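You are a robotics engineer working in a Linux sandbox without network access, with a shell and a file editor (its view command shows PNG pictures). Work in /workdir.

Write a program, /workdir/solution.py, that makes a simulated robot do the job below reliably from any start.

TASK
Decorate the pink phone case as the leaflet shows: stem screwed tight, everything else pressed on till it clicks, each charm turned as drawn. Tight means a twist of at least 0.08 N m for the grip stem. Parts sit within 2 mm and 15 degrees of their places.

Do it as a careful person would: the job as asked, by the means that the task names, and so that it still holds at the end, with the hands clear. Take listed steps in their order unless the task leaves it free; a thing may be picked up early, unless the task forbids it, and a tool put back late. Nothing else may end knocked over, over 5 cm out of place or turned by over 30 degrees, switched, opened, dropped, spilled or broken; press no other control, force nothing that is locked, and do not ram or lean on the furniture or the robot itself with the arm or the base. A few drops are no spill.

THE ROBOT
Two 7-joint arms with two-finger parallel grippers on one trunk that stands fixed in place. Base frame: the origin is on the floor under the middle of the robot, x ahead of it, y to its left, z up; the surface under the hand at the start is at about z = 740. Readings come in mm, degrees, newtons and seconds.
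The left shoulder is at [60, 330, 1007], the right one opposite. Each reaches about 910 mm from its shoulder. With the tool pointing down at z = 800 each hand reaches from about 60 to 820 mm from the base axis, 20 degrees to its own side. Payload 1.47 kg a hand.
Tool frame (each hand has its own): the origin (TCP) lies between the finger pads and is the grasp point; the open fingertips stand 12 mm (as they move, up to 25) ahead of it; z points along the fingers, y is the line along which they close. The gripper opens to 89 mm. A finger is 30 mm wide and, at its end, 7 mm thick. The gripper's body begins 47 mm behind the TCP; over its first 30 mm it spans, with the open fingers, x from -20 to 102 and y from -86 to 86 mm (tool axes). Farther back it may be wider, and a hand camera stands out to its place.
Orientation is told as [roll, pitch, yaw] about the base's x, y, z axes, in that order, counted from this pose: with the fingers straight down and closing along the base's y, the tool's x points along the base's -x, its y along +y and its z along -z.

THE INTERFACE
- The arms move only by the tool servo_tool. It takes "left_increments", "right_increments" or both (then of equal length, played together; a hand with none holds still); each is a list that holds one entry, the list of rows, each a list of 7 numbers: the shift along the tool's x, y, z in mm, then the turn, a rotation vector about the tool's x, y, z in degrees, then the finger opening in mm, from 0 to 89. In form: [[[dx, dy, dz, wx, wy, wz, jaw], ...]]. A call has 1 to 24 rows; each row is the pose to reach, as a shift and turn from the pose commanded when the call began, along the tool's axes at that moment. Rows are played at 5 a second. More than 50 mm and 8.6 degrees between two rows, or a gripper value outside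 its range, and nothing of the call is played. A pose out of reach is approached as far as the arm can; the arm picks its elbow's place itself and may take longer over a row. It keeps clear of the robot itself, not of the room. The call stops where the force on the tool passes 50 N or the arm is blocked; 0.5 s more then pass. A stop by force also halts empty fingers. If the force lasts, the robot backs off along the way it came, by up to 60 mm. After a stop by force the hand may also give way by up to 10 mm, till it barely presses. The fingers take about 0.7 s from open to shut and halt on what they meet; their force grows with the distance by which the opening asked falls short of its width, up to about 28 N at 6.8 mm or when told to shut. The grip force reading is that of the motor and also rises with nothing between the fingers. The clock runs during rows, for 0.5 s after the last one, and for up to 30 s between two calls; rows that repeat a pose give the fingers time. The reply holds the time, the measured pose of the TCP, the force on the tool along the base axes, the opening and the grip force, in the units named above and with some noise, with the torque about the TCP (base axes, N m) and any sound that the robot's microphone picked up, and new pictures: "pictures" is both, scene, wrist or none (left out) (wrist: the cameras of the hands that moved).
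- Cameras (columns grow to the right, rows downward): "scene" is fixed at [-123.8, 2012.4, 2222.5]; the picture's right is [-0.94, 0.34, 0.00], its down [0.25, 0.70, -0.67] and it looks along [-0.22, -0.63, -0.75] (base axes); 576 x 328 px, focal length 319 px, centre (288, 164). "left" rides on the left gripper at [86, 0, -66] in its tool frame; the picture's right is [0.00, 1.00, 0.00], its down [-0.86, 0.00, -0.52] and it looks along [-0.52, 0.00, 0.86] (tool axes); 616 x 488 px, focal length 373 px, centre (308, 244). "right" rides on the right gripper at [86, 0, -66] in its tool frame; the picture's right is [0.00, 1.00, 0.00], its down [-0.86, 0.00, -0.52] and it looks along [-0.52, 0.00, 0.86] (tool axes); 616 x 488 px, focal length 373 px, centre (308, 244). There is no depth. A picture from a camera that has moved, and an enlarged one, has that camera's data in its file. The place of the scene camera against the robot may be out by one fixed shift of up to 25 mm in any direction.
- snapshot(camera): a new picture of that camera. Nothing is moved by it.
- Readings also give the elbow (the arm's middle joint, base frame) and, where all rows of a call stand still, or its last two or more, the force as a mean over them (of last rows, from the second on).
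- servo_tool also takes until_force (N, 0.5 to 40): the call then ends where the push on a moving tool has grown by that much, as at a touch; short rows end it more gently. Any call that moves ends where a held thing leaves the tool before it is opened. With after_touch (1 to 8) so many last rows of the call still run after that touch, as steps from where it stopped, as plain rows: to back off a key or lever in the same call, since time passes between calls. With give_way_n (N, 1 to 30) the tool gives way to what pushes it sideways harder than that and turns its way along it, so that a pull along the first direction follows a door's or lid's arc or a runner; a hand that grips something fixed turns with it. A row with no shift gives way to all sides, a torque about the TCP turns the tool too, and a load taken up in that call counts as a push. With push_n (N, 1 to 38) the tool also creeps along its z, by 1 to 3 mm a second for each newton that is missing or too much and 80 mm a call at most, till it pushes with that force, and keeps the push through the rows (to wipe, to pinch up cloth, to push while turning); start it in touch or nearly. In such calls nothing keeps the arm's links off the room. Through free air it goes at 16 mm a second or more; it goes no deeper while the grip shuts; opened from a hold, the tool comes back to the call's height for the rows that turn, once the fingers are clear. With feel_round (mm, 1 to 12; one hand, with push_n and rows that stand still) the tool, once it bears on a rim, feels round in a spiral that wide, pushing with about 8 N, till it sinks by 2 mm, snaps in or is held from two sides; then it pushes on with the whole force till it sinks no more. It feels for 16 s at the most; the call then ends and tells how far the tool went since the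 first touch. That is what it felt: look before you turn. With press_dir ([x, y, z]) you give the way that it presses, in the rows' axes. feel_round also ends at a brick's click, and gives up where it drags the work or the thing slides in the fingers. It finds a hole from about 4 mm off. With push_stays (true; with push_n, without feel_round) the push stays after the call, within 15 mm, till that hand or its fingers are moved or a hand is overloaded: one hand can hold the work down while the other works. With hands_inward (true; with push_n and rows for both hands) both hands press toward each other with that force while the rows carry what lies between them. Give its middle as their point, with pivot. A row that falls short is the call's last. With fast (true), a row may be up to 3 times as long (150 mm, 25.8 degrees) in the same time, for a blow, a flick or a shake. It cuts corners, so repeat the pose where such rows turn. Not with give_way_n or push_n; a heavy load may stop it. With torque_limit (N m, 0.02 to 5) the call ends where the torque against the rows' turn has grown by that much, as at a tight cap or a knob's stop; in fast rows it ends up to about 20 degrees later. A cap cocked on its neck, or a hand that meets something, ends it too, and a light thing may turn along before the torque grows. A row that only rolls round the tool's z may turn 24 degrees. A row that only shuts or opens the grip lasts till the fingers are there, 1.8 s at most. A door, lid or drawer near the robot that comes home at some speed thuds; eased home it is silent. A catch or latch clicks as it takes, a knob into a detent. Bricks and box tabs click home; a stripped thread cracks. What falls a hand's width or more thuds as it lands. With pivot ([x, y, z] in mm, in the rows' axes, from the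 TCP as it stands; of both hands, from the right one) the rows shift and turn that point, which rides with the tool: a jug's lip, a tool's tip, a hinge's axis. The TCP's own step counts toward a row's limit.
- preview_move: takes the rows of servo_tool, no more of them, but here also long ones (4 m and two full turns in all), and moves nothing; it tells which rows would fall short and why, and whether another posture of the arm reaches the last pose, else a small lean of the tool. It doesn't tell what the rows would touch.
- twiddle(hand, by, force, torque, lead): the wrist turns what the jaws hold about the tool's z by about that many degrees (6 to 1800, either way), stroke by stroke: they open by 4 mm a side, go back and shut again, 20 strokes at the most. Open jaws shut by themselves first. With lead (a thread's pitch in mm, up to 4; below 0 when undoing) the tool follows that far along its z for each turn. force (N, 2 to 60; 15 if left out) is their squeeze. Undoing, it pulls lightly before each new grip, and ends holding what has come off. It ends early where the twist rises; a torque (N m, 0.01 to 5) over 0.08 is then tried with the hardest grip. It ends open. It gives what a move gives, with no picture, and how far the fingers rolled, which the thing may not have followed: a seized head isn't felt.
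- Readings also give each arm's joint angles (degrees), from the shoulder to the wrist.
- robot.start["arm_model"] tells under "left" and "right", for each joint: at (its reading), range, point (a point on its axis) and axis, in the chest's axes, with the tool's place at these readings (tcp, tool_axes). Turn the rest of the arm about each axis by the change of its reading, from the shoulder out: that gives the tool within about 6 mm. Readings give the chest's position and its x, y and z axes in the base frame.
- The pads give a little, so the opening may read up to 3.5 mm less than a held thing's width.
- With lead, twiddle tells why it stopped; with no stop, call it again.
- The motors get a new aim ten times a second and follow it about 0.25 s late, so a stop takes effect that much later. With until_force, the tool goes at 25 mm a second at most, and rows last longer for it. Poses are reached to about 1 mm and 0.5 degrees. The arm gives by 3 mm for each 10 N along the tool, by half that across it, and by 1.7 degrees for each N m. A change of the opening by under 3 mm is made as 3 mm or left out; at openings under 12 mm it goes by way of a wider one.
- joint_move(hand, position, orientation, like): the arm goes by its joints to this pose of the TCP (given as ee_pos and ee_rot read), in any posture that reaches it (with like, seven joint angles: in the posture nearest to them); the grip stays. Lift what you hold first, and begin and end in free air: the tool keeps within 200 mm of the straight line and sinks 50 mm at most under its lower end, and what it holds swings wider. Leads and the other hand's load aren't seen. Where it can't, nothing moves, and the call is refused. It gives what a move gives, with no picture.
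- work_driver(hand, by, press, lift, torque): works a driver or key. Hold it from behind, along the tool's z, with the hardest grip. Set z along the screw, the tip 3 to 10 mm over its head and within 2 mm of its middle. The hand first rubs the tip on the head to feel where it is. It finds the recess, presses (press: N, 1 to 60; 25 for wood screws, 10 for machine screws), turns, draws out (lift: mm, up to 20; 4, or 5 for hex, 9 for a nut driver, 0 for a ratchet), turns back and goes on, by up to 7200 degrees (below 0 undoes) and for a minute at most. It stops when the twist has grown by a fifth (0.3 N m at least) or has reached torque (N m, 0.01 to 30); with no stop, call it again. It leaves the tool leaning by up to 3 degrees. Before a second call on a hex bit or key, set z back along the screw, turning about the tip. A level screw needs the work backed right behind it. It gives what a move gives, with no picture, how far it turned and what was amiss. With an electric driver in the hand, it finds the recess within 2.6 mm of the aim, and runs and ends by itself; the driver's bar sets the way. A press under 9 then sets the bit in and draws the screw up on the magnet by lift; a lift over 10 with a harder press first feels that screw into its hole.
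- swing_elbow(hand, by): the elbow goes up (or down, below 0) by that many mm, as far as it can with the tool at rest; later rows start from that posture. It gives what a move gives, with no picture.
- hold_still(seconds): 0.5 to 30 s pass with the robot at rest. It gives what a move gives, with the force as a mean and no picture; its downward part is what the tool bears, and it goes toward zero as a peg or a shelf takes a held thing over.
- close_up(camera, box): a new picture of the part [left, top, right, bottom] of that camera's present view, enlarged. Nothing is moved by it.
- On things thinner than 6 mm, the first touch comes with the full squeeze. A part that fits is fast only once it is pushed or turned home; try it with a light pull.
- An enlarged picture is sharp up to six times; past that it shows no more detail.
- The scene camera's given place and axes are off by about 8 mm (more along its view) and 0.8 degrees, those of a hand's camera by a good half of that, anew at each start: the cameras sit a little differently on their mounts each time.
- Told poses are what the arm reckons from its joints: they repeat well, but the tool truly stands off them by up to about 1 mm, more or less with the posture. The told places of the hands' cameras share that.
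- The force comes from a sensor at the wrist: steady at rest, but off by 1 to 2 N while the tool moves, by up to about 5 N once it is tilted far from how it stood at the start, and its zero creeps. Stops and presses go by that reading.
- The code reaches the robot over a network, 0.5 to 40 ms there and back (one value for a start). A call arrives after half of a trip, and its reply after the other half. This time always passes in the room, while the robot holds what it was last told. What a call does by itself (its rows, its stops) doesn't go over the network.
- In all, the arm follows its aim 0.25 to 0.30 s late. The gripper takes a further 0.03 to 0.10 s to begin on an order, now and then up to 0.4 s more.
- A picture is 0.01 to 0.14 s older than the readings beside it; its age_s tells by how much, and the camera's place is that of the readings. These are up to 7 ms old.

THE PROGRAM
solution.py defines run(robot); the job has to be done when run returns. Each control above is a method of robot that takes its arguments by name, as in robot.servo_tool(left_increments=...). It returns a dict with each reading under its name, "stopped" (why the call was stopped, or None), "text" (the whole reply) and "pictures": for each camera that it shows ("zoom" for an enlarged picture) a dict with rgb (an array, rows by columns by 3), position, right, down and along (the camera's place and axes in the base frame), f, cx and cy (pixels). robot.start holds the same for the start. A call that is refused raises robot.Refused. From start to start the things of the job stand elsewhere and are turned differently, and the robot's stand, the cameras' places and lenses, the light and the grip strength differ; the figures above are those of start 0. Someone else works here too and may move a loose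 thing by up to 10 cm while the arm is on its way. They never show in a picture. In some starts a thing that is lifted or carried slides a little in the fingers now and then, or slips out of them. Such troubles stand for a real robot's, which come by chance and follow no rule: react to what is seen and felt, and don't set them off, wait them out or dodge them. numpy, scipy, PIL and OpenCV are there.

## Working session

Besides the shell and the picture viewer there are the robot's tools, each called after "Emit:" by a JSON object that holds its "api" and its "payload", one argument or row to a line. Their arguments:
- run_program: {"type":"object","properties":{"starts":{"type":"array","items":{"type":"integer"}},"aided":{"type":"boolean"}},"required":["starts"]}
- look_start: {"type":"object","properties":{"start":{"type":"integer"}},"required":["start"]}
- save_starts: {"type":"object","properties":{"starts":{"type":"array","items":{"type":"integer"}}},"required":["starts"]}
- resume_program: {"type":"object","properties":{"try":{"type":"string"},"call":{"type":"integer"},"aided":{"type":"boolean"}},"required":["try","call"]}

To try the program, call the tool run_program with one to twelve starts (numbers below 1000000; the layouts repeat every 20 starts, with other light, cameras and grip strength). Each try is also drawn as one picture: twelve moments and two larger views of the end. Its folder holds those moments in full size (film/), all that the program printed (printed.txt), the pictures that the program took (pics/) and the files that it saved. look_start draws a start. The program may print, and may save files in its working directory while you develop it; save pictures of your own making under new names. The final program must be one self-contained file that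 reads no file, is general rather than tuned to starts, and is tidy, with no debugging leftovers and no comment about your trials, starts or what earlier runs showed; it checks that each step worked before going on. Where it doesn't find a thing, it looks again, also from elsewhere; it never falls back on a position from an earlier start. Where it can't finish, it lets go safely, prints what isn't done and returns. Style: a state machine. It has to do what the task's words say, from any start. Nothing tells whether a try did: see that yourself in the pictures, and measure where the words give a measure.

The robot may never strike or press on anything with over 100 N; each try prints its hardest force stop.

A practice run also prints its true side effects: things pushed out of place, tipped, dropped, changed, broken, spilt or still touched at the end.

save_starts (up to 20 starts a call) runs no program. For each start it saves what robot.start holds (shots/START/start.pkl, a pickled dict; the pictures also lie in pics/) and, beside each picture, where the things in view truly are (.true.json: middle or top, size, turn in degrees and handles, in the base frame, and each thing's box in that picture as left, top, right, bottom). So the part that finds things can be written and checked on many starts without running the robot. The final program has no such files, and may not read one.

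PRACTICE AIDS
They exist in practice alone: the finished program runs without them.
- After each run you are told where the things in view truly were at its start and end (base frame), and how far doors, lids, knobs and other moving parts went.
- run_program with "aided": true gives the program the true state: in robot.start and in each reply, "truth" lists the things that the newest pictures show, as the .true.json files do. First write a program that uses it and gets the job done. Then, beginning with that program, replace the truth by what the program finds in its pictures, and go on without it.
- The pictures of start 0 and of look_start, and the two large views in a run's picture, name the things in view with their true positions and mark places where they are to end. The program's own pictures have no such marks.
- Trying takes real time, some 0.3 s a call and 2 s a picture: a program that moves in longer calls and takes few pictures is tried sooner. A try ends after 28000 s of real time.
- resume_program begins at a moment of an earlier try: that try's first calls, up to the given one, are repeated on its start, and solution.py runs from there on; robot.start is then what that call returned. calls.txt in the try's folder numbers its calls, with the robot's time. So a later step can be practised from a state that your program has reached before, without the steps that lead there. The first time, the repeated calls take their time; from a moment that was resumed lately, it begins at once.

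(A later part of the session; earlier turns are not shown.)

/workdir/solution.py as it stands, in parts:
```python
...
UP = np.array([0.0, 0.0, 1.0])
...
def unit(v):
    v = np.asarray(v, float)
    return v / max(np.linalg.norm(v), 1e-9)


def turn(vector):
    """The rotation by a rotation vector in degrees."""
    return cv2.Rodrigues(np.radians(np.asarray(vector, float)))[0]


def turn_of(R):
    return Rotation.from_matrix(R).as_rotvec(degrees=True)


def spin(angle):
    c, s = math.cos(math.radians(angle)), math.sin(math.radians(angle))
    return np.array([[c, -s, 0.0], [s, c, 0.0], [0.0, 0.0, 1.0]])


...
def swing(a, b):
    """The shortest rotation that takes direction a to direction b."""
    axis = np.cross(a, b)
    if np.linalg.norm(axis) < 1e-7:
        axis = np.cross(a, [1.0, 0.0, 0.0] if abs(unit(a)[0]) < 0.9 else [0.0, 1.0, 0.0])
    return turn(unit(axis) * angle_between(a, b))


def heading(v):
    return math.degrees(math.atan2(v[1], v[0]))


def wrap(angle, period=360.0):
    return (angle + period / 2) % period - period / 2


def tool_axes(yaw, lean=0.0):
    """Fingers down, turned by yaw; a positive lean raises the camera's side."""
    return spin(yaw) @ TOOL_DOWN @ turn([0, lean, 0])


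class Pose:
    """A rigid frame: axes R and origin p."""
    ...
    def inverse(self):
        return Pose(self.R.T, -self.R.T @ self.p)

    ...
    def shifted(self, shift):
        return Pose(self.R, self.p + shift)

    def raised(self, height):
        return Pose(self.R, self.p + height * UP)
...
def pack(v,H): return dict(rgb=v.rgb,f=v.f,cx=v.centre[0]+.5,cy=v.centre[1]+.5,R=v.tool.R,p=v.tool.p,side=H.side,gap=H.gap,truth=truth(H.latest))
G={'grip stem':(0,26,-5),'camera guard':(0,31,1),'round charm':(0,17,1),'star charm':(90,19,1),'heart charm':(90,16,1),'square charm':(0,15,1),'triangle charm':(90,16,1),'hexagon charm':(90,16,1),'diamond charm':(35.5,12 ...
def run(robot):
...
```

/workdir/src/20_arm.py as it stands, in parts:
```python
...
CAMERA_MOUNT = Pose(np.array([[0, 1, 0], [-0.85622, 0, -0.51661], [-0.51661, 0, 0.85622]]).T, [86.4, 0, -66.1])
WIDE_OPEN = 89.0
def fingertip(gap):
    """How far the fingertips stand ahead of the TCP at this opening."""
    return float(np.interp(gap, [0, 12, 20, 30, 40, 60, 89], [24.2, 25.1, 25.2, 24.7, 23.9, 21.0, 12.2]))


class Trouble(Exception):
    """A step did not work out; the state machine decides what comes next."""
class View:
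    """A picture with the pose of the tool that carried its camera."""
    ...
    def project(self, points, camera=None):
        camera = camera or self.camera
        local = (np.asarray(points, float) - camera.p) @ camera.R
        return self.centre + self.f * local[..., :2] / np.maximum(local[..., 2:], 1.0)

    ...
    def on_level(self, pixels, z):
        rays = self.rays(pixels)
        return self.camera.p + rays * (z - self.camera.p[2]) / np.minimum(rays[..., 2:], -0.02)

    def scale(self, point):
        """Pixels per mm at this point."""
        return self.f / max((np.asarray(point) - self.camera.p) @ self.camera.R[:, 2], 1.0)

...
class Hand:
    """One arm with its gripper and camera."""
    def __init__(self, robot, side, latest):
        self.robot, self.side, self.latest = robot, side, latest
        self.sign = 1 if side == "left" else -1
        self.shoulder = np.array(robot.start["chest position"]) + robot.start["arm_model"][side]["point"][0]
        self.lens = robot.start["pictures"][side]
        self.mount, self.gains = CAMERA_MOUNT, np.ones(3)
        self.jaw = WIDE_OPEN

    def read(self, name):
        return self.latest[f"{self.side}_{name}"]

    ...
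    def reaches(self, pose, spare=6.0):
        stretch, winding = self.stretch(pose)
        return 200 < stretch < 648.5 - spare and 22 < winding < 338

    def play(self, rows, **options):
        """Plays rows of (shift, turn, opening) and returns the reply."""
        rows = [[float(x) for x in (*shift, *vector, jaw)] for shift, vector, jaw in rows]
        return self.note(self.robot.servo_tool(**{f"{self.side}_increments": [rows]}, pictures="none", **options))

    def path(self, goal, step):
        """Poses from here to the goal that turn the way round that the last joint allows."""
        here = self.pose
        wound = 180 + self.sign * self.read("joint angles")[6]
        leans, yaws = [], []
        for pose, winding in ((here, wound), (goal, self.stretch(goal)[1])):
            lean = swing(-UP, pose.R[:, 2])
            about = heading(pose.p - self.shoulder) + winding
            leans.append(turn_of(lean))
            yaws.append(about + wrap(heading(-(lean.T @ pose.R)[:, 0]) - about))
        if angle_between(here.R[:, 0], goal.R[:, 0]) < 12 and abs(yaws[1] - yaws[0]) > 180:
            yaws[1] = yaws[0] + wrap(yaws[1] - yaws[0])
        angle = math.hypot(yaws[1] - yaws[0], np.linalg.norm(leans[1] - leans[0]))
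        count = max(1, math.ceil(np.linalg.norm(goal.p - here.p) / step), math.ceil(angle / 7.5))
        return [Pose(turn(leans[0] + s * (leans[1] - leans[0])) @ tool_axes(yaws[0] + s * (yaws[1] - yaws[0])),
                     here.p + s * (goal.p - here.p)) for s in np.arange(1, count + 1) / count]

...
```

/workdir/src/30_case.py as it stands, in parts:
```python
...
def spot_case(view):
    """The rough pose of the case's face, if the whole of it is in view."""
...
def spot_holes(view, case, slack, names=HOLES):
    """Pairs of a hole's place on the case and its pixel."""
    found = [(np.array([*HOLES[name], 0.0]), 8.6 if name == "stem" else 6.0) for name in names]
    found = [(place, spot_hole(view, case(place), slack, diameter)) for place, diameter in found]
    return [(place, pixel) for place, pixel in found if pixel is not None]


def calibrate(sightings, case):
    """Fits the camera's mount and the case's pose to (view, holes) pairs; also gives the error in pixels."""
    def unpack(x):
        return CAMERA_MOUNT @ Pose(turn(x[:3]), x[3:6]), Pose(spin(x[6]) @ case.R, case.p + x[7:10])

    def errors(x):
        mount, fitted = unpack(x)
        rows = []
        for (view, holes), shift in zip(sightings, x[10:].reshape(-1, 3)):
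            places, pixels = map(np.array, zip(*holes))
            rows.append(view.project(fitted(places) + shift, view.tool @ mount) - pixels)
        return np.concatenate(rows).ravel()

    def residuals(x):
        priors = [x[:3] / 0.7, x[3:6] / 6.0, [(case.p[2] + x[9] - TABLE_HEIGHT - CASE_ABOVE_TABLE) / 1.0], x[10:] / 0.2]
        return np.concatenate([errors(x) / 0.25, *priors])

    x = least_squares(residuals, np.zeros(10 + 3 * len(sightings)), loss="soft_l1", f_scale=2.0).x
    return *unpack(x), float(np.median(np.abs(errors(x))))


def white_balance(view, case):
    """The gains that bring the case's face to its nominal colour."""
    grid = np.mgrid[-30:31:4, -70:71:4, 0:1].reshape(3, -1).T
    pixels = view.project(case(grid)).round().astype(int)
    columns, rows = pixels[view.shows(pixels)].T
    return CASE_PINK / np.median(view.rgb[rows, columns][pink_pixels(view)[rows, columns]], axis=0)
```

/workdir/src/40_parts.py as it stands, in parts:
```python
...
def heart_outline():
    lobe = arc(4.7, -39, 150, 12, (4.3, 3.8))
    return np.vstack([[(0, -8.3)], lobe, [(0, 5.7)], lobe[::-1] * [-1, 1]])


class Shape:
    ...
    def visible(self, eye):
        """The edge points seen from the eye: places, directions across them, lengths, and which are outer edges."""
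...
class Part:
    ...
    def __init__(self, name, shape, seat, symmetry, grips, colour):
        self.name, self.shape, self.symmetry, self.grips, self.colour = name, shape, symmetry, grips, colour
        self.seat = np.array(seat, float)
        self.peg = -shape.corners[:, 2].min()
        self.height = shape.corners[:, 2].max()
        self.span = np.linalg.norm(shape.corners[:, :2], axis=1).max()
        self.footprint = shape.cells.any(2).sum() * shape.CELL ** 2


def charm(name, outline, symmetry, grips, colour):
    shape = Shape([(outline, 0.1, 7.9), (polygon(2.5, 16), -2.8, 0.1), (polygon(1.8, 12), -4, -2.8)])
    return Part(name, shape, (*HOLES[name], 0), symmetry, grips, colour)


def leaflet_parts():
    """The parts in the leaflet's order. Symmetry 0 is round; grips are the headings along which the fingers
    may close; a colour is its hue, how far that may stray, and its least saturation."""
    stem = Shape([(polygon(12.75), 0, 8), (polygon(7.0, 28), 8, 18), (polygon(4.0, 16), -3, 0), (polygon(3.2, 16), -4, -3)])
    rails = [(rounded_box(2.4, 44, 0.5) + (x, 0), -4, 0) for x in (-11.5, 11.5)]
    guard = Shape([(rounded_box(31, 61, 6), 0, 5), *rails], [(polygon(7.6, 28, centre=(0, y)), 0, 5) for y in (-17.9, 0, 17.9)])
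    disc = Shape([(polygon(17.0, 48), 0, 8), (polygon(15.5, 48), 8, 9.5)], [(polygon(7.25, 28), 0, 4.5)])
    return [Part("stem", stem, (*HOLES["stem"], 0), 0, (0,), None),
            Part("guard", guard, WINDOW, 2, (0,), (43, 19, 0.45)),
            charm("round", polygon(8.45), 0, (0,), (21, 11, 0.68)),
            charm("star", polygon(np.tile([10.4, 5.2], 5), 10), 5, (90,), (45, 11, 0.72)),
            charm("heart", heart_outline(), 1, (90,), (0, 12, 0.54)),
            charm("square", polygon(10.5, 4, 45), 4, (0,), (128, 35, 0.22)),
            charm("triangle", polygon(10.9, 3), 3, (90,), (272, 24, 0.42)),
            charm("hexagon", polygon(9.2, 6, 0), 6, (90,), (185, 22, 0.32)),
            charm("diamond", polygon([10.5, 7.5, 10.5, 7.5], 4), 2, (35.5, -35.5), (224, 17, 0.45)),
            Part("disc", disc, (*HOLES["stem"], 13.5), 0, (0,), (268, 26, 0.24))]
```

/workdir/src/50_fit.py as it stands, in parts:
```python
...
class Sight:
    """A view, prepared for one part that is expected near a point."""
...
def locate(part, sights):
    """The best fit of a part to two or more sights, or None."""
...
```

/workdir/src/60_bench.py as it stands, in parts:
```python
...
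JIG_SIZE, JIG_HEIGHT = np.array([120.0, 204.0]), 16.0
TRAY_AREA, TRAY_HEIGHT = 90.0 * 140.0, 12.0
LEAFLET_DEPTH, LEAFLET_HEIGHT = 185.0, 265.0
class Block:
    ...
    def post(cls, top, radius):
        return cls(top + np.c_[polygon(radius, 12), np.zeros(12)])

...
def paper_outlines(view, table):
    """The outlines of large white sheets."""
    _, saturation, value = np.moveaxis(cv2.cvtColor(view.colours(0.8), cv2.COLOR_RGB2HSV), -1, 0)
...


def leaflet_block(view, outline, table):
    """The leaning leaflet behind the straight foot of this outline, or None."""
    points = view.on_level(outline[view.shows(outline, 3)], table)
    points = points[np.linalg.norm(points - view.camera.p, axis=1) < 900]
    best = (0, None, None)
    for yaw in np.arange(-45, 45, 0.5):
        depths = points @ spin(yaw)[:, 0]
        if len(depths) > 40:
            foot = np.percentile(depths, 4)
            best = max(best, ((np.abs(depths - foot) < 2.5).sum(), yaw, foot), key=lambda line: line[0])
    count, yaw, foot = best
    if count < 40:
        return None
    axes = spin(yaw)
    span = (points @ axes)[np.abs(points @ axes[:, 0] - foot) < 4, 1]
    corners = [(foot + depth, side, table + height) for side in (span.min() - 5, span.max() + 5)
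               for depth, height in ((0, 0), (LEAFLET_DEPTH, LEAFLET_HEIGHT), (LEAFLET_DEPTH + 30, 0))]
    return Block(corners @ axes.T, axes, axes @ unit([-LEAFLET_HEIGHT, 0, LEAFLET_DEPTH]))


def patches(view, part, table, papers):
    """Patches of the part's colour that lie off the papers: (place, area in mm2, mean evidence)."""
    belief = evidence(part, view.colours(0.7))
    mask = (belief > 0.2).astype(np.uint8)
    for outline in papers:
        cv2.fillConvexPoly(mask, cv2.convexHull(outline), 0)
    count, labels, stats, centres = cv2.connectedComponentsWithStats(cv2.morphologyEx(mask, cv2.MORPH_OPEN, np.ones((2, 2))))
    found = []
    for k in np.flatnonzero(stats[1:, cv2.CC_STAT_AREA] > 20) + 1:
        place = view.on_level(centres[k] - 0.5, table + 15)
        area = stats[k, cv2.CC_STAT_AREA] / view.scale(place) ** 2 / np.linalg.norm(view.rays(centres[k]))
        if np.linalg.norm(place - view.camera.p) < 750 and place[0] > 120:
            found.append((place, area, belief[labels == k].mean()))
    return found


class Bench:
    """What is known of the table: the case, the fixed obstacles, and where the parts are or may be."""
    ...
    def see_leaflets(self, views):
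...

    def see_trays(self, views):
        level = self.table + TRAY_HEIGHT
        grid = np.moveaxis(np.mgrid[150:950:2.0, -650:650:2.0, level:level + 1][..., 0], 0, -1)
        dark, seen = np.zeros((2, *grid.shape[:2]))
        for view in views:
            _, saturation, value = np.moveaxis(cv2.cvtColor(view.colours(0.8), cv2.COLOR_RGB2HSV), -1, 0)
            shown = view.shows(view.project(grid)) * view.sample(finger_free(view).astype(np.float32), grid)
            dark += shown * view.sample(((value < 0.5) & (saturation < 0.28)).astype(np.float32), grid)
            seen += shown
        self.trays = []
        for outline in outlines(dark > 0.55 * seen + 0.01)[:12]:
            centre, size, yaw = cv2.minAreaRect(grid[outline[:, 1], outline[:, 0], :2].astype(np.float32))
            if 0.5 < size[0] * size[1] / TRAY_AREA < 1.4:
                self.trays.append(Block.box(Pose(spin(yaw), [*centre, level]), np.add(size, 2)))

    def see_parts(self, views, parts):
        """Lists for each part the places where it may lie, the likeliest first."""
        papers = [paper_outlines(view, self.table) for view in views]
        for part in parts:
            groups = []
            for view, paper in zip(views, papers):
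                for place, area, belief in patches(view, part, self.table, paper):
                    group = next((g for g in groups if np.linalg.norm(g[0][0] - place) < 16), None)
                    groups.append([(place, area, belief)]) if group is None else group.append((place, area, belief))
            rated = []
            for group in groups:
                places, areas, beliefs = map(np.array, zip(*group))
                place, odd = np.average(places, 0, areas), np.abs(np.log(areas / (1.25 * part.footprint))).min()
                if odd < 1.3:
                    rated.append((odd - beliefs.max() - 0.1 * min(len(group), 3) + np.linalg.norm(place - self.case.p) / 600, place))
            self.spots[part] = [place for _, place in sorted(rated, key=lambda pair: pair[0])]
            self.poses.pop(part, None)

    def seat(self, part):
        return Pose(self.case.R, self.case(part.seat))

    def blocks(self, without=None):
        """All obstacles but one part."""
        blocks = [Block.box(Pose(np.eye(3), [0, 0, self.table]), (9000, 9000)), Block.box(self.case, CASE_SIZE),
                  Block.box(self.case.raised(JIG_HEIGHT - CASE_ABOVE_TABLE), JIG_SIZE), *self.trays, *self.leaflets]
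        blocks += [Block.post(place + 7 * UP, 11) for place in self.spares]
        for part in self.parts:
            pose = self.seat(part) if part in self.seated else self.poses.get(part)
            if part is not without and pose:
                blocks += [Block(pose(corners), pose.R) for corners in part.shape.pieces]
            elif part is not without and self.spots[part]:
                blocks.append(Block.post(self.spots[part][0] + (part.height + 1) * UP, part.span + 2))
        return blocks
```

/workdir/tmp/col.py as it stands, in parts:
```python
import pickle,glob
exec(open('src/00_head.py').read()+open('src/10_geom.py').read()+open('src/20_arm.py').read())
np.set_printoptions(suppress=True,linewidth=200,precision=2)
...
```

```bash
cd /workdir && python - <<'E'
s=open('src/60_bench.py').read()
s=s.replace("TRAY_AREA, TRAY_HEIGHT = 90.0 * 140.0, 12.0","TRAY_SIZE, TRAY_HEIGHT = np.array([90.0, 140.0]), 12.0")
s=s.replace("if 0.5 < size[0] * size[1] / TRAY_AREA < 1.4:","if np.abs(sorted(size) / TRAY_SIZE - 1).max() < 0.25:").replace("np.add(size, 2)))","size))")
s=s.replace("corners = [(foot + depth, side","corners = [(foot - 6 + depth, side")
s=s.replace('''(place, area in mm2, mean evidence)."""''','''(place, ray to it, area in mm2, mean evidence)."""''')
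s=s.replace("place = view.on_level(centres[k] - 0.5, table + 15)","place = view.on_level(centres[k] - 0.5, table + 12)")
s=s.replace("found.append((place, area, belief[labels == k].mean()))","found.append((place, unit(place - view.camera.p), area, belief[labels == k].mean()))")
a=s.index("    def see_parts("); b=s.index("    def seat(")
s=s[:a]+'''    def likely_spots(self, views, part):
        """The places in these views where the part may lie, the likeliest first."""
        groups = []
        for view in views:
            for patch in patches(view, part, self.table):
                group = next((group for group in groups if np.linalg.norm(group[0][0] - patch[0]) < 16), None)
                if group is None:
                    groups.append([patch])
                else:
                    group.append(patch)
        rated = []
        for group in groups:
            places, rays, areas, beliefs = map(np.array, zip(*group))
            pulls = np.eye(3) - 0.97 * rays[:, None] * rays[..., None]
            place = np.linalg.solve(pulls.sum(0), np.einsum("aij,aj->i", pulls, places))
            odd = np.abs(np.log(areas / (1.25 * part.footprint))).min()
            if odd < 1.3:
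                rated.append((odd - beliefs.max() - 0.1 * min(len(group), 3) + np.linalg.norm(place - self.case.p) / 600, place))
        return [place for _, place in sorted(rated, key=lambda pair: pair[0])]

    def see_all(self, views):
        self.see_leaflets(views)
        self.see_trays(views)
        self.spots = {part: self.likely_spots(views, part) for part in self.parts}
        white = self.spots[self.parts[0]]
        self.spares = [place for place in white[1:] if any(tray.distance(place - 30 * UP) < 8 for tray in self.trays)]

'''+s[b:]
s=s.replace("def patches(view, part, table, papers):","def patches(view, part, table):").replace("    for outline in papers:","    for outline in paper_outlines(view, table):")
s=s.replace("Block.post(place + 7 * UP, 11)","Block.post(place + 9 * UP, 11)").replace("self.spots[part][0] + (part.height + 1) * UP, part.span + 2","self.spots[part][0] + (part.height + 2) * UP, part.span + 1")
open('src/60_bench.py','w').write(s)

s=open('src/20_arm.py').read()
a=s.index("    def path(")
s=s[:a]+'''    def path(self, start, goal, step):
        """Poses from start to goal that turn the way round that the last joint allows."""
        leans, yaws = [], []
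        for pose in (start, goal):
            lean = swing(-UP, pose.R[:, 2])
            about = heading(pose.p - self.shoulder) + self.stretch(pose)[1]
            leans.append(turn_of(lean))
            yaws.append(about + wrap(heading(-(lean.T @ pose.R)[:, 0]) - about))
        angle = math.hypot(yaws[1] - yaws[0], np.linalg.norm(leans[1] - leans[0]))
        count = max(1, math.ceil(np.linalg.norm(goal.p - start.p) / step), math.ceil(angle / 7.5))
        return [Pose(turn(leans[0] + s * (leans[1] - leans[0])) @ tool_axes(yaws[0] + s * (yaws[1] - yaws[0])),
                     start.p + s * (goal.p - start.p)) for s in np.arange(1, count + 1) / count]

    def follow(self, poses, **options):
        """Goes through the poses. Returns why it was stopped, or None."""
        for first in range(0, len(poses), 23):
            back = self.pose.inverse
            rows = [(back(pose.p), turn_of(back.R @ pose.R), self.jaw) for pose in poses[first:first + 23]]
            stopped = self.play(rows + rows[-1:], **options)["stopped"]
            if stopped:
                return stopped
        return None

    def move(self, goal, step=40.0, **options):
        return self.follow(self.path(self.pose, goal, step), **options)

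    def settle(self, goal, within=0.25):
        """Takes out what is left of the way to the goal."""
        for _ in range(3):
            if np.linalg.norm(self.pose.p - goal.p) < within or self.move(goal):
                break

    def set_jaw(self, jaw):
        self.jaw = jaw
        return self.play([((0, 0, 0), (0, 0, 0), jaw)] * 3)

    def look(self):
        picture = self.note(self.robot.snapshot(camera=self.side))["pictures"][self.side]
        return View(picture, self.pose, self.mount, self.gains)

    def look_at(self, point, radius):
        """An enlarged picture of what lies within the radius of the point."""
        whole = View(self.lens, self.pose, self.mount)
        half = np.minimum(max(radius * whole.scale(point), 41) * whole.size / whole.size[1], whole.size / 2)
        centre = np.clip(whole.project(point), half, whole.size - half)
        box = [int(round(x)) for x in (*(centre - half), *(centre + half))]
        picture = self.note(self.robot.close_up(camera=self.side, box=box))["pictures"]["zoom"]
        return View(picture, self.pose, self.mount, self.gains)

    def viewpoint(self, point, R, distance, below=-6.0, right=0.0):
        """The tool pose with axes R whose camera sees the point so many degrees below and right of its axis."""
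        ray = self.mount.R @ unit([math.tan(math.radians(right)), math.tan(math.radians(below)), 1])
        return Pose(R, point - R @ (self.mount.p + distance * ray))
'''
s=s.replace("self.mount, self.gains = CAMERA_MOUNT, np.ones(3)\n","self.mount, self.gains, self.case = CAMERA_MOUNT, np.ones(3), None\n")
open('src/20_arm.py','w').write(s)
s=open('src/40_parts.py').read()
s=s.replace('''        self.height = shape.corners[:, 2].max()
''','''        self.height = shape.corners[:, 2].max()
        self.waist = shape.pieces[0][:, 2].mean()
''')
s=s.replace('''charm("heart", heart_outline(), 1, (90,),''','''charm("heart", heart_outline(), 1, (90, 0),''')
s=s.replace('''

def charm(name''','''
    def twins(self, pose, step=10):
        """The poses in which the part looks the same as in this one."""
        return [Pose(pose.R @ spin(angle), pose.p) for angle in np.arange(0, 360, 360 / self.symmetry if self.symmetry else step)]


def charm(name''')
open('src/40_parts.py','w').write(s)
E
cat > src/70_plan.py <<'E'


# ---------------------------------------------------------------- choosing grips and ways

PICK_MARGIN = 4.0
RELEASE_MARGIN = 2.5
HAND_BODY = np.array([(x, y, z) for xs, ys, z in (((-28, 40, 110), (-94, 0, 94), -39), ((122,), (-30, 30), -45),
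                                                  ((-68,), (-50, 50), -90), ((-60, 60), (-60, 60), -200))
                      for x in xs for y in ys], float)


def hand_points(narrow, wide):
    """Points round the hand, in tool axes, while its opening goes from narrow to wide."""
    tip, half = fingertip(narrow), wide / 2
    profile = [(narrow / 2, tip), (half + 2, tip), (half + 7, tip), (half + 14, tip - 11), (half + 32, tip - 38)]
    return np.vstack([[(x, side * y, z) for x in np.linspace(-15, 15, 7) for y, z in profile for side in (-1, 1)], HAND_BODY])


class Room:
    """Tells how far points stay from a set of blocks; height counts double, as it is known better."""

    def __init__(self, blocks):
        double = np.array([1.0] * 12 + [2.0, 2.0])
        self.normals = np.vstack([block.normals * double[:, None] for block in blocks]).T
        self.levels = np.concatenate([block.levels * double for block in blocks])

    def __call__(self, points):
        return (points @ self.normals - self.levels).reshape(len(points), -1, 14).max(2).min()


class Grip:
    """A way to hold a part: the tool's pose in the part's frame, and the width between the pads."""

    def __init__(self, part, closing, pitch, shift, depth):
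        axes = spin(closing)
        across, along = (part.shape.pieces[0] @ axes)[:, :2].T
        touching = [along[across < across.min() + 0.4].mean(), along[across > across.max() - 0.4].mean()]
        middle = axes @ [(across.min() + across.max()) / 2, np.mean(touching), part.waist]
        self.width = np.ptp(across)
        R = tool_axes(closing - 90, pitch)
        self.tool = Pose(R, middle - R @ [shift, 0, fingertip(self.width) - depth])
        self.picking = self.tool(hand_points(self.width, self.width + 2 * PICK_MARGIN))
        self.placing = self.tool(hand_points(self.width, self.width + 2 * RELEASE_MARGIN))


def grip_choices(part, pitches):
    """The ways to hold a part as (cost, arguments of Grip), the surest first."""
    closings = [(2.5 * (part.name == "heart") * k, closing + flip) for k, closing in enumerate(part.grips)
                for flip in ((0, 180) if part.symmetry % 2 else (0,))]
    return sorted((cost + 0.12 * abs(pitch) + 0.012 * shift ** 2 + 0.9 * (1.5 - depth), (closing, pitch, shift, depth))
                  for cost, closing in closings for pitch in pitches for shift in (0, -3, 3, -7, 7, -10, 10)
                  for depth in (1.5, 0.8, 0.0, -1.0))


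class Plan:
    """A hand, its grip, and the part's poses where it is taken and where it is put."""

    def __init__(self, hand, grip, source, target):
        self.hand, self.grip, self.source, self.target = hand, grip, source, target


def site_costs(hand, room, grip, points, poses):
    """The poses of a part at which the hand can hold it, each as (cost, winding of the last joint, pose)."""
    sites = []
    for pose in poses:
        tool = pose @ grip.tool
        if hand.reaches(tool) and hand.reaches(tool.raised(45)):
            clearance = room(pose(points))
            if clearance > 1.0:
                stretch, winding = hand.stretch(tool)
                strain = 0.004 * max(0, stretch - 450) + 0.02 * max(0, abs(winding - 180) - 125)
                sites.append((0.4 * max(0, 5 - clearance) ** 2 + strain, winding, pose))
    return sites


def plan_move(hands, room, part, source, targets, pitches, limit):
    """The best plan that takes the part from the source to one of the targets, or None."""
    best = None
    sources = part.twins(source, 5)
    for cost, arguments in grip_choices(part, pitches):
        if cost > limit:
            break
        grip = Grip(part, *arguments)
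        for hand in hands:
            picks = site_costs(hand, room, grip, grip.picking, sources)
            puts = site_costs(hand, room, grip, grip.placing, targets) if picks else []
            for pick_cost, wound, pick in picks:
                for put_cost, unwound, put in puts:
                    total = cost + pick_cost + put_cost + 0.003 * abs(wound - unwound)
                    if total < limit:
                        limit, best = total, Plan(hand, grip, pick, put)
    return best


def route(hand, room, goal, load):
    """The lowest way up, across and down to the goal that keeps the hand and its load clear, or None."""
    here = hand.pose
    points = np.vstack([hand_points(min(hand.gap, 40), max(hand.gap, hand.jaw)), *load])
    for lift in (0, 10, 20, 35, 60, 100, 160, 240):
        level = max(here.p[2], goal.p[2]) + lift
        corners = [here, here.raised(level - here.p[2]), goal.raised(level - goal.p[2]), goal]
        across = hand.path(corners[1], corners[2], 8)
        if min(room(pose(points)) for pose in across) > 16:
            legs = [hand.path(a, b, step) for a, b, step in zip(corners, corners[1:], (20, 36, 20))
                    if np.linalg.norm(a.p - b.p) > 1 or b is corners[2]]
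            return [pose for leg in legs for pose in leg + leg[-1:]]
    return None
E
cat > src/80_job.py <<'E'


# ---------------------------------------------------------------- the job

HOVER = 30.0
TROUBLES_PER_PART = 10
STEM_PITCH = 1.25
STEM_TORQUE = 0.14


class Job:
    """The state machine. Each state is a method that returns the next one; Trouble leads to recover."""

    def __init__(self, robot):
        self.robot, self.latest = robot, dict(robot.start)
        self.hands = [Hand(robot, side, self.latest) for side in ("left", "right")]
        self.parts = leaflet_parts()
        self.bench = self.hand = self.part = self.plan = self.held = None
        self.troubles = 0

    def run(self):
        state = self.survey
        while state:
            try:
                state = state()
            except (Trouble, self.robot.Refused) as trouble:
                print(f"{self.part.name if self.part else 'case'}: {trouble}")
                state = self.recover

    # ---- moving about

    def room(self):
        return Room(self.bench.blocks(without=self.part if self.held else None))

    def go(self, hand, goal):
        """Brings the hand to the goal, clear of all things, after the other hand has made way."""
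        if self.hand not in (None, hand):
            self.park(self.hand)
        self.hand = hand
        way = route(hand, self.room(), goal, [self.held(self.part.shape.corners)] if self.held else [])
        stopped = hand.follow(way) if way else "there is no free way"
        if stopped:
            raise Trouble(stopped)
        hand.settle(goal, 1.5)
        if np.linalg.norm(hand.pose.p - goal.p) > 6:
            raise Trouble("the hand fell short of its goal")

    def park(self, hand):
        hand.jaw = WIDE_OPEN
        self.hand = None
        self.go(hand, Pose(tool_axes(hand.sign * 60), [300, hand.sign * 420, TABLE_HEIGHT + 290]))
        self.hand = None

    def can_stand(self, hand, room, pose):
        return hand.reaches(pose) and room(pose(hand_points(40, WIDE_OPEN))) > 25

    # ---- getting to know the bench

    def survey(self):
        pictures = []
        for x, y, z, lean in ((340, 190, 360, 0), (430, 130, 380, -12), (250, 130, 380, 6), (380, 330, 400, -6)):
            for hand in self.hands:
                hand.move(Pose(tool_axes(0, lean), [x, hand.sign * y, TABLE_HEIGHT + z]))
                pictures.append((hand, hand.look()))
            case = next(filter(None, (spot_case(view) for _, view in pictures)), None)
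            if case and len(pictures) >= 4:
                break
        else:
            raise Trouble("it is nowhere to be seen")
        self.bench = Bench(case, self.parts)
        for hand, view in pictures:
            view.gains = np.float32(white_balance(view, case))
        self.bench.see_leaflets([view for _, view in pictures])
        self.park(self.hands[1])
        for hand in self.hands:
            self.calibrate(hand)
        for hand, view in pictures:
            view.camera, view.gains = view.tool @ hand.mount, np.float32(hand.gains)
        self.bench.see_all([view for _, view in pictures])
        return self.choose

    def calibrate(self, hand):
        """Finds how the hand's camera sits on its mount, from the case's holes seen from several sides."""
        case, sightings, error = self.bench.case, [], None
        for yaw, lean, offset, distance in ((20, 0, (0, -40), 230), (20, 15, (0, 50), 200), (90, 0, (0, 0), 180),
                                            (90, -12, (-30, 0), 230), (160, 0, (0, 0), 220), (160, 15, (-50, 0), 200)):
            pose = hand.viewpoint(case.p + (*offset, 0), tool_axes(hand.sign * yaw, lean), distance)
            poses = (pose.shifted(back * unit((hand.shoulder - pose.p) * [1, 1, 0])) for back in range(0, 120, 10))
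            pose = next((pose for pose in poses if self.can_stand(hand, self.room(), pose)), None)
            if pose:
                self.go(hand, pose)
                view = hand.look()
                holes = spot_holes(view, spot_case(view) or case, 13)
                if len(holes) >= 4:
                    sightings.append((view, holes))
                    hand.mount, case, error = calibrate(sightings, case)
        if len(sightings) < 4 or error > 0.5:
            raise Trouble(f"the {hand.side} camera could not be calibrated")
        hand.case = self.bench.case = case
        hand.gains = np.median([white_balance(view, case) for view, _ in sightings], axis=0)

    def see_case(self, hand, aim):
        """Brings the case's pose up to date from its free holes; those near the aim count most."""
        view, case = hand.look(), hand.case
        holes = spot_holes(view, case, 5, [name for name in HOLES if name not in (part.name for part in self.bench.seated)])
        if holes:
            places = np.array([case(place) for place, _ in holes])
            shifts = view.on_level([pixel for _, pixel in holes], case.p[2]) - places
            spreads = 0.1 + np.linalg.norm(places - aim, axis=1, keepdims=True) / 150

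            def residuals(x):
                return np.r_[((np.cross(UP, places - aim) * math.radians(x[2]) + (x[0], x[1], 0) - shifts) / spreads).ravel(), x[2] / 0.4]

            x = least_squares(residuals, np.zeros(3), loss="soft_l1").x
            hand.case = Pose(spin(x[2]) @ case.R, aim + (x[0], x[1], 0) + spin(x[2]) @ (case.p - aim))
        self.bench.case = hand.case

    # ---- finding a part

    def choose(self):
        self.part = next((part for part in self.parts if part not in self.bench.seated), None)
        self.troubles = 0
        return self.find if self.part else self.finish

    def find(self):
        part, bench = self.part, self.bench
        for attempt in range(4):
            if attempt:
                self.search(attempt)
            for spot in bench.spots[part][:attempt + 1]:
                pose = self.inspect(spot)
                if pose:
                    bench.poses[part], bench.spots[part] = pose, [pose(part.shape.middle)]
                    return self.decide
        raise Trouble("it is nowhere to be seen")

    def search(self, attempt):
        """Takes new pictures of the table, first round the part's last place, then all over."""
        bench, part = self.bench, self.part
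        bench.poses.pop(part, None)
        last = [(spot + (x, y, 0), 0) for spot in bench.spots[part][:1] for x, y in ((-60, -70), (30, 70))]
        grid = [(bench.case.p + (x, y, 0), 0 if attempt == 2 else 70) for y in (280, 0, -280) for x in (-130, 110)]
        views = []
        for point, yaw in last if attempt == 1 and last else grid:
            hand = min(self.hands, key=lambda hand: np.linalg.norm(hand.shoulder - point) - 120 * (hand is self.hand))
            yaw = heading(point - hand.shoulder) + hand.sign * (35 + yaw)
            poses = (hand.viewpoint(point, tool_axes(yaw, lean), 370, -8) for lean in (15, 5, -5, -15, -25))
            pose = next((pose for pose in poses if self.can_stand(hand, self.room(), pose)), None)
            if pose:
                hand.jaw = WIDE_OPEN
                self.go(hand, pose)
                views.append(hand.look())
        bench.spots[part] = bench.likely_spots(views, part)

    def viewpoints(self, spot, avoid):
        """A hand and two poses from which its camera sees the spot from left and right, at a yaw not yet used."""
        room, choices = self.room(), []
        for hand in self.hands:
            for winding in range(30, 331, 20):
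                yaw = heading(spot - hand.shoulder) + winding
                for lean in (6, -6, -18, -30):
                    poses = [hand.viewpoint(spot, tool_axes(yaw, lean), 175, -12, right) for right in (-20, 20)]
                    if all(abs(wrap(yaw - used)) > 55 for used in avoid) and all(self.can_stand(hand, room, pose) for pose in poses):
                        cost = np.linalg.norm(hand.shoulder - spot) - 4 * lean + 0.5 * abs(winding - hand.stretch(hand.pose)[1])
                        choices.append((cost, hand, yaw, sorted(poses, key=lambda pose: np.linalg.norm(pose.p - hand.pose.p))))
                        break
        return min(choices, key=lambda choice: choice[0])[1:] if choices else (None, None, [])

    def inspect(self, spot):
        """The part's pose, if close pictures show it at this spot."""
        part, sights, yaws, fit = self.part, [], [], None
        for _ in range(2):
            hand, yaw, poses = self.viewpoints(spot, yaws)
            yaws.append(yaw)
            for pose in poses:
                hand.jaw = WIDE_OPEN
                self.go(hand, pose)
                sight = Sight(hand.look_at(spot, part.shape.radius + 14), part, spot)
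                if len(sight.blob) < 30 * sight.scale ** 2 and not sights:
                    return None
                if not sights:
                    spot = sight.view.on_level(sight.blob.mean(0), spot[2])
                sights.append(sight)
            fit = locate(part, sights)
            if not poses or not fit or fit.outline < 0.45 or (fit.good and fit.pose.tilt < 50):
                break
        return fit.pose if fit and fit.good else None

    # ---- taking it

    def decide(self):
        part, bench = self.part, self.bench
        source = bench.poses[part]
        if source.tilt < 5:
            source = Pose(swing(source.R[:, 2], UP) @ source.R, source.p)
        room = Room(bench.blocks(without=part))
        pitches = (0,) if part.name == "stem" else (0, -5, 5, -10, 10, -16, 16, -23, 23, -30, 30)
        self.plan = plan_move(self.hands, room, part, source, part.twins(bench.seat(part)), pitches, 14)
        if not self.plan:
            raise Trouble("there is no way to take it")
        return self.pick

    def pick(self):
        part, plan, hand = self.part, self.plan, self.plan.hand
        tool = plan.source @ plan.grip.tool
        hand.jaw = plan.grip.width + 2 * PICK_MARGIN
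        self.go(hand, tool.shifted(-HOVER * tool.R[:, 2]))
        sight = Sight(hand.look_at(plan.source.p, part.shape.radius + 8), part, plan.source.p)
        fit = Fit(part, [sight], plan.source, (plan.source, np.eye(3), (0.5, 0.5, 3, 3, 3, 0.05)))
        if fit.outline < 0.5 or fit.amiss > 0.35:
            raise Trouble("it is no longer where it was")
        tool = Pose(plan.source.R, fit.pose.p) @ plan.grip.tool
        if hand.move(tool, 6, until_force=6):
            raise Trouble("the fingers met something on the way down")
        hand.settle(tool)
        hand.set_jaw(0)
        self.held = hand.pose.inverse @ Pose(plan.source.R, fit.pose.p)
        if abs(hand.gap - plan.grip.width) > 2.0:
            raise Trouble("the fingers did not close on it as planned")
        self.measure_hold(0.05)
        return self.carry

    def measure_hold(self, doubt):
        """Finds how the part sits in the fingers; doubt is how unsure its height is, in mm."""
        part, hand = self.part, self.hand
        tool = hand.pose
        expected = tool @ self.held
        sight = Sight(hand.look_at(expected(part.shape.middle), part.shape.radius + 8), part, expected.p)
        axes = spin(heading(tool.R[:, 1]) - 90)
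        prior = expected, axes, (2, 5, 3, 5, 1, doubt)
        fit = max((Fit(part, [sight], expected.shifted(shift * axes[:, 0]), prior) for shift in (0, -2.5, 2.5, -5, 5)),
                  key=lambda fit: fit.score)
        if fit.outline < 0.4:
            raise Trouble("it is not in the fingers as it should be")
        turned = np.linalg.norm(turn_of(fit.pose.R @ expected.R.T)) > 5
        self.held = tool.inverse @ Pose(fit.pose.R if turned else expected.R, fit.pose.p)

    def carry(self):
        hand = self.hand
        self.bench.poses.pop(self.part, None)
        stopped = hand.move(hand.pose.raised(12), 4)
        if stopped:
            raise Trouble(stopped)
        self.go(hand, (self.plan.target @ self.held.inverse).raised(HOVER + self.part.shape.radius / 2))
        return self.insert

    # ---- fitting it

    def aim(self):
        """The part's seat, turned as planned, and as the hand last saw the case."""
        seat = Pose(self.hand.case.R, self.hand.case(self.part.seat))
        if not self.part.symmetry:
            return Pose(self.plan.target.R, seat.p)
        return max(self.part.twins(seat), key=lambda twin: twin.R[:, 0] @ self.plan.target.R[:, 0])

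    def see_stem(self):
        hand, stem = self.hand, self.parts[0]
        seat = Pose(hand.case.R, hand.case(stem.seat))
        fit = Fit(stem, [Sight(hand.look_at(seat.p + 10 * UP, 26), stem, seat.p)], seat, (seat, np.eye(3), (0.1, 0.1, 1, 3, 3, 0.05)))
        if fit.outline > 0.4:
            hand.case = hand.case.shifted((fit.pose.p - seat.p) * [1, 1, 0])

    def insert(self):
        part, hand = self.part, self.hand
        self.see_stem() if part.name == "disc" else self.see_case(hand, self.aim().p)
        self.measure_hold(0.05)
        for _ in range(3):
            seated = self.aim() @ self.held.inverse
            stopped = hand.move(seated.raised(8), 12, until_force=8)
            hand.settle(seated.raised(8))
            stopped = stopped or hand.move(seated.raised(-3), 1.2, until_force=3.5)
            if hand.gap < self.plan.grip.width - 3:
                raise Trouble("it slipped out of the fingers")
            if part.name == "stem":
                return self.screw
            if self.press(24 if part.name != "disc" else 30):
                return self.release
            self.held = hand.pose.inverse @ (hand.pose @ self.held).raised(self.aim().p[2] + 4 - (hand.pose @ self.held).p[2])
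            self.measure_hold(0.05)
            hand.move(hand.pose.raised(5), 3)
        raise Trouble("it would not click home")

    def press(self, force):
        """Pushes straight down, against the arm's outward give. Tells whether a click was heard."""
        hand = self.hand
        way = 0.5 * unit((hand.shoulder - hand.pose.p) * [1, 1, 0]) - UP
        hand.move(hand.pose.shifted((0.3 * force + 6) * way), 1.1, until_force=force)
        return "snap" in self.latest["text"]

    def screw(self):
        hand = self.hand
        axis = self.held.p
        for _ in range(2):
            rows = [((0, 0, 0), (0, 0, 8 * k), 0) for k in range(1, 13)]
            hand.play(rows, push_n=5, pivot=axis.tolist())
        centre = hand.pose(axis)
        hand.set_jaw(self.plan.grip.width + 8)
        self.held = None
        centred = Pose(hand.pose.R, [*centre[:2], hand.pose.p[2]])
        hand.settle(centred)
        for _ in range(6):
            reply = hand.note(self.robot.twiddle(hand=hand.side, by=360, force=20, torque=STEM_TORQUE, lead=STEM_PITCH))
            if "torque asked for" in reply["text"]:
                return self.release
        raise Trouble("it does not get tight")

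    def release(self):
        hand = self.hand
        hand.set_jaw(max(self.plan.grip.width + 2 * RELEASE_MARGIN, hand.gap))
        self.held = None
        hand.move(hand.pose.shifted(-20 * hand.pose.R[:, 2]).raised(20), 12)
        return self.check

    def check(self):
        part, hand = self.part, self.hand
        hand.set_jaw(WIDE_OPEN)
        self.see_case(hand, self.aim().p)
        seat = self.aim()
        sight = Sight(hand.look_at(seat.p, part.shape.radius + 10), part, seat.p)
        fit = max((Fit(part, [sight], seat.raised(z), (seat, np.eye(3), (1, 1, 10, 0.1, 0.1, 5))) for z in (0, 3)), key=lambda fit: fit.score)
        self.bench.seated.append(part)
        return self.choose

    # ---- endings

    def recover(self):
        self.troubles += 1
        hand = self.hand
        if hand:
            hand.set_jaw(min(hand.gap + 8, WIDE_OPEN))
            self.held = None
            hand.move(hand.pose.raised(50), 12)
        if self.troubles > TROUBLES_PER_PART:
            return self.finish
        return self.find if self.part else self.survey

    def finish(self):
        if self.hand:
            self.park(self.hand)
        left = [part.name for part in self.parts if not self.bench or part not in self.bench.seated]
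        print("Not done: " + ", ".join(left) if left else "The case is decorated.")
        return None


def run(robot):
    Job(robot).run()
E
cat > dev/trace.py <<'E'


# ---- dev tracing
import pickle,time,traceback,builtins
np.set_printoptions(suppress=True,linewidth=200,precision=2)
_LOG=open('trace.txt','w'); _J=[None]; _T={}; _N=[0]; _DATA=[]
def L(*a): builtins.print('%6.1f'%(_J[0].latest['t'] if _J[0] else 0),*a,file=_LOG,flush=True)
def print(*a): L('PRINT',*a); builtins.print(*a)
def _tn(n): return {'stem':'grip stem','guard':'camera guard','disc':'grip disc'}.get(n,n+' charm')
_note=Hand.note
def note(self,r):
    _note(self,r); _N[0]+=1
    t=r.get('truth')
    if t:
        if isinstance(t,dict): t=t['things']
        _T.update({x['name']:x for x in t})
    if not r.get('pictures'):
        tx=r['text']; h=[l.strip()[:90] for l in tx.split('\n') if 'heard' in l or 'roll' in l or 'felt' in l]
        L('   #%d'%_N[0],self.side[0],self.pose.p,'w%.0f'%self.stretch(self.pose)[1],'F',self.force,'gap',self.gap,(r.get('stopped') or '')[:70],*h)
    return r
Hand.note=note
_fit=Fit.__init__; _FITS=[]
def fit_init(self,part,sights,*a,**k): _fit(self,part,sights,*a,**k); self.sights=sights; self.part=part; _FITS.append(self)
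Fit.__init__=fit_init
def _show(tag):
    if not _FITS: return
    F=max((f for f in _FITS if f.sights[-1] is _FITS[-1].sights[-1]),key=lambda f:f.score); _FITS.clear(); part=F.part; t=_T.get(_tn(part.name))
    e=''
    if t: e='err %s T%d'%(min((P(part.shape.middle)-t['centre'] for P in part.twins(F.pose,360)),key=np.linalg.norm).round(1),t['tilt'])
    L(' fit',tag,F.pose.p,'tilt %.1f yaw %.1f score %.0f out %.2f amiss %.2f'%(F.pose.tilt,heading(F.pose.R[:,0]),F.score,F.outline,F.amiss),e)
    ims=[]
    for s,k in zip(F.sights,F.slack):
        im=np.clip(s.view.rgb*1.4,0,255).astype(np.uint8); P=F.pose.shifted(k)
        pts,ac,ln,outer=part.shape.visible(P.inverse(s.view.camera.p))
        for u,o in zip(s.view.project(P(pts)),outer): cv2.circle(im,tuple(int(x*16) for x in u),30,(0,255,0) if o else (255,0,255),-1,16,4)
        cv2.putText(im,'%d %s %s'%(_N[0],part.name,tag),(5,30),0,0.9,(255,255,255),2); ims.append(im)
    cv2.imwrite('f%03d_%s_%s.jpg'%(_N[0],part.name,tag),np.hstack(ims)[...,::-1])
def _wrap(name,state):
    f=getattr(Job,name)
    def g(self,*a,**k):
        _J[0]=self; t0=time.process_time()
        if state: L('==',name,self.part.name if self.part else '')
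        if name=='measure_hold': _show('pre'); h0=self.held
        if name in('see_case','see_stem'): c0=self.hand.case
        try: r=f(self,*a,**k)
        except Trouble: raise
        except Exception: L(traceback.format_exc()); raise
        finally:
            if name in('inspect','measure_hold','see_stem','check','pick') or state: _show(name)
        if name=='measure_hold': L(' held',self.held.p,'moved',self.held.p-h0.p,'turn',turn_of(self.held.R@h0.R.T))
        if name in('see_case','see_stem'): L(' case',self.hand.case.p,'moved',self.hand.case(self.part.seat)-c0(self.part.seat),'yaw %.2f'%heading(self.hand.case.R[:,0]))
        if name=='calibrate': L(' mount',a[0].mount.p-CAMERA_MOUNT.p,'case',a[0].case.p)
        if name=='decide' and self.plan: p=self.plan; L(' plan',p.hand.side,p.grip.args,'w %.1f'%p.grip.width,'pick',np.array(p.hand.stretch(p.source@p.grip.tool)).round(),'put',np.array(p.hand.stretch(p.target@p.grip.tool)).round(),'cpu %.1f'%(time.process_time()-t0))
        if name=='check' and _tn(self.part.name) in _T: L(' TRUTH',_T[_tn(self.part.name)],'seat',self.aim().p)
        return r
    setattr(Job,name,g)
for _n in 'survey find decide pick carry insert screw release check recover finish tamp set_down topple flip put_aside'.split():
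    if hasattr(Job,_n): _wrap(_n,True)
for _n in 'inspect measure_hold see_case see_stem calibrate'.split():
    if hasattr(Job,_n): _wrap(_n,False)
_grip=Grip.__init__
def grip_init(self,part,*a): _grip(self,part,*a); self.args=a
Grip.__init__=grip_init
_press=Job.press
def press(self,*a,**k):
    if self.held: L(' contact height %.2f'%((self.hand.pose@self.held).p[2]-self.aim().p[2]),'lateral',((self.hand.pose@self.held).p-self.aim().p)[:2])
    r=_press(self,*a,**k)
    if self.held: L(' pressed',r,'height %.2f'%((self.hand.pose@self.held).p[2]-self.aim().p[2]),'lateral',((self.hand.pose@self.held).p-self.aim().p)[:2])
    return r
Job.press=press
E
cat > build.sh <<'E'
#!/bin/bash
cd /workdir; cat src/*.py "$@" > solution.py; python -m py_compile solution.py && wc -l solution.py
E
chmod +x build.sh; ./build.sh dev/trace.py
```

```text
1338 solution.py
```

Emit:
{"api": "run_program", "payload": {
  "starts": [1,2],
  "aided": true
}}

```text
start 1: the program ran to its end; ended at 795 s after 477 calls; force stops 0; side effects: none; picture: runs/016_start1/film.png
truly, at the start (base frame, mm): star charm middle [549.0, 220.0, 754.0], turned -70.0 degrees; round charm middle [609.0, 277.0, 758.0], turned 142.0 degrees; triangle charm middle [575.0, -131.0, 754.0], turned -115.0 degrees; square charm middle [498.0, 220.0, 754.0], turned -60.0 degrees; heart charm middle [523.0, -130.0, 754.0], turned -50.0 degrees; diamond charm middle [612.0, -124.0, 758.0], turned 3.0 degrees; hexagon charm middle [573.0, 270.0, 754.0], turned -75.0 degrees; camera guard middle [436.0, -44.0, 744.0], turned 133.0 degrees; grip stem middle [498.0, -80.0, 759.0], turned -90.0 degrees; grip disc middle [566.0, -199.0, 745.0], turned -154.0 degrees; oval charm middle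 [523.0, 270.0, 754.0], turned -65.0 degrees; charm case middle [538.0, 70.0, 762.0], turned -90.0 degrees; pentagon charm middle [549.0, -80.0, 754.0], turned -65.0 degrees
truly, at the end (base frame, mm): star charm middle [604.0, 48.0, 771.0], turned -90.0 degrees; round charm middle [571.0, 48.0, 771.0], turned 118.0 degrees; triangle charm middle [507.0, 94.0, 771.0], turned -90.0 degrees; square charm middle [504.0, 44.0, 772.0], turned -107.0 degrees; heart charm middle [592.0, 61.0, 777.0], turned 71.0 degrees; diamond charm middle [468.0, 94.0, 771.0], turned 91.0 degrees; hexagon charm middle [468.0, 44.0, 771.0], turned -90.0 degrees; camera guard middle [584.0, 88.0, 770.0], turned 90.0 degrees; grip stem middle [533.0, 69.0, 776.0], turned 104.0 degrees; grip disc middle [533.0, 69.0, 787.0], turned -114.0 degrees; oval charm middle [523.0, 270.0, 754.0], turned -65.0 degrees
round: stopped in row 4 (left hand): the held thing left the tool; the commanded pose is now the measured one
heart: it would not click home
hexagon: row 1 steps farther than a row can; nothing moved
hexagon: row 1 steps farther than a row can; nothing moved
disc: it would not click home
The case is decorated.

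start 2: the program ran to its end; ended at 579 s after 341 calls; force stops 0; side effects: none; picture: runs/016_start2/film.png
truly, at the start (base frame, mm): star charm middle [499.0, 220.0, 754.0], turned -70.0 degrees; round charm middle [547.0, 280.0, 758.0], turned 122.0 degrees; triangle charm middle [525.0, -131.0, 754.0], turned -115.0 degrees; square charm middle [448.0, 220.0, 754.0], turned -60.0 degrees; heart charm middle [473.0, -132.0, 757.0], turned 25.0 degrees; diamond charm middle [548.0, -80.0, 754.0], turned -120.0 degrees; hexagon charm middle [509.0, 256.0, 758.0], turned 88.0 degrees; camera guard middle [360.0, -24.0, 744.0], turned 128.0 degrees; grip stem middle [448.0, -80.0, 759.0], turned -90.0 degrees; grip disc middle [322.0, 81.0, 745.0], turned 176.0 degrees; pentagon charm middle [499.0, -80.0, 754.0], turned -65.0 degrees; charm case middle [488.0, 70.0, 762.0], turned -90.0 degrees; oval charm middle [473.0, 270.0, 754.0], turned -65.0 degrees
truly, at the end (base frame, mm): star charm middle [554.0, 49.0, 771.0], turned -90.0 degrees; round charm middle [521.0, 49.0, 772.0], turned 107.0 degrees; triangle charm middle [457.0, 95.0, 771.0], turned -90.0 degrees; square charm middle [454.0, 46.0, 772.0], turned -94.0 degrees; heart charm middle [436.0, 70.0, 772.0], turned -124.0 degrees; diamond charm middle [277.0, 35.0, 746.0], turned -21.0 degrees; hexagon charm middle [418.0, 45.0, 771.0], turned 89.0 degrees; camera guard middle [534.0, 89.0, 770.0], turned 90.0 degrees; grip stem middle [483.0, 70.0, 776.0], turned 106.0 degrees; grip disc middle [483.0, 70.0, 787.0], turned -174.0 degrees
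hexagon: row 1 steps farther than a row can; nothing moved
The case is decorated.
```

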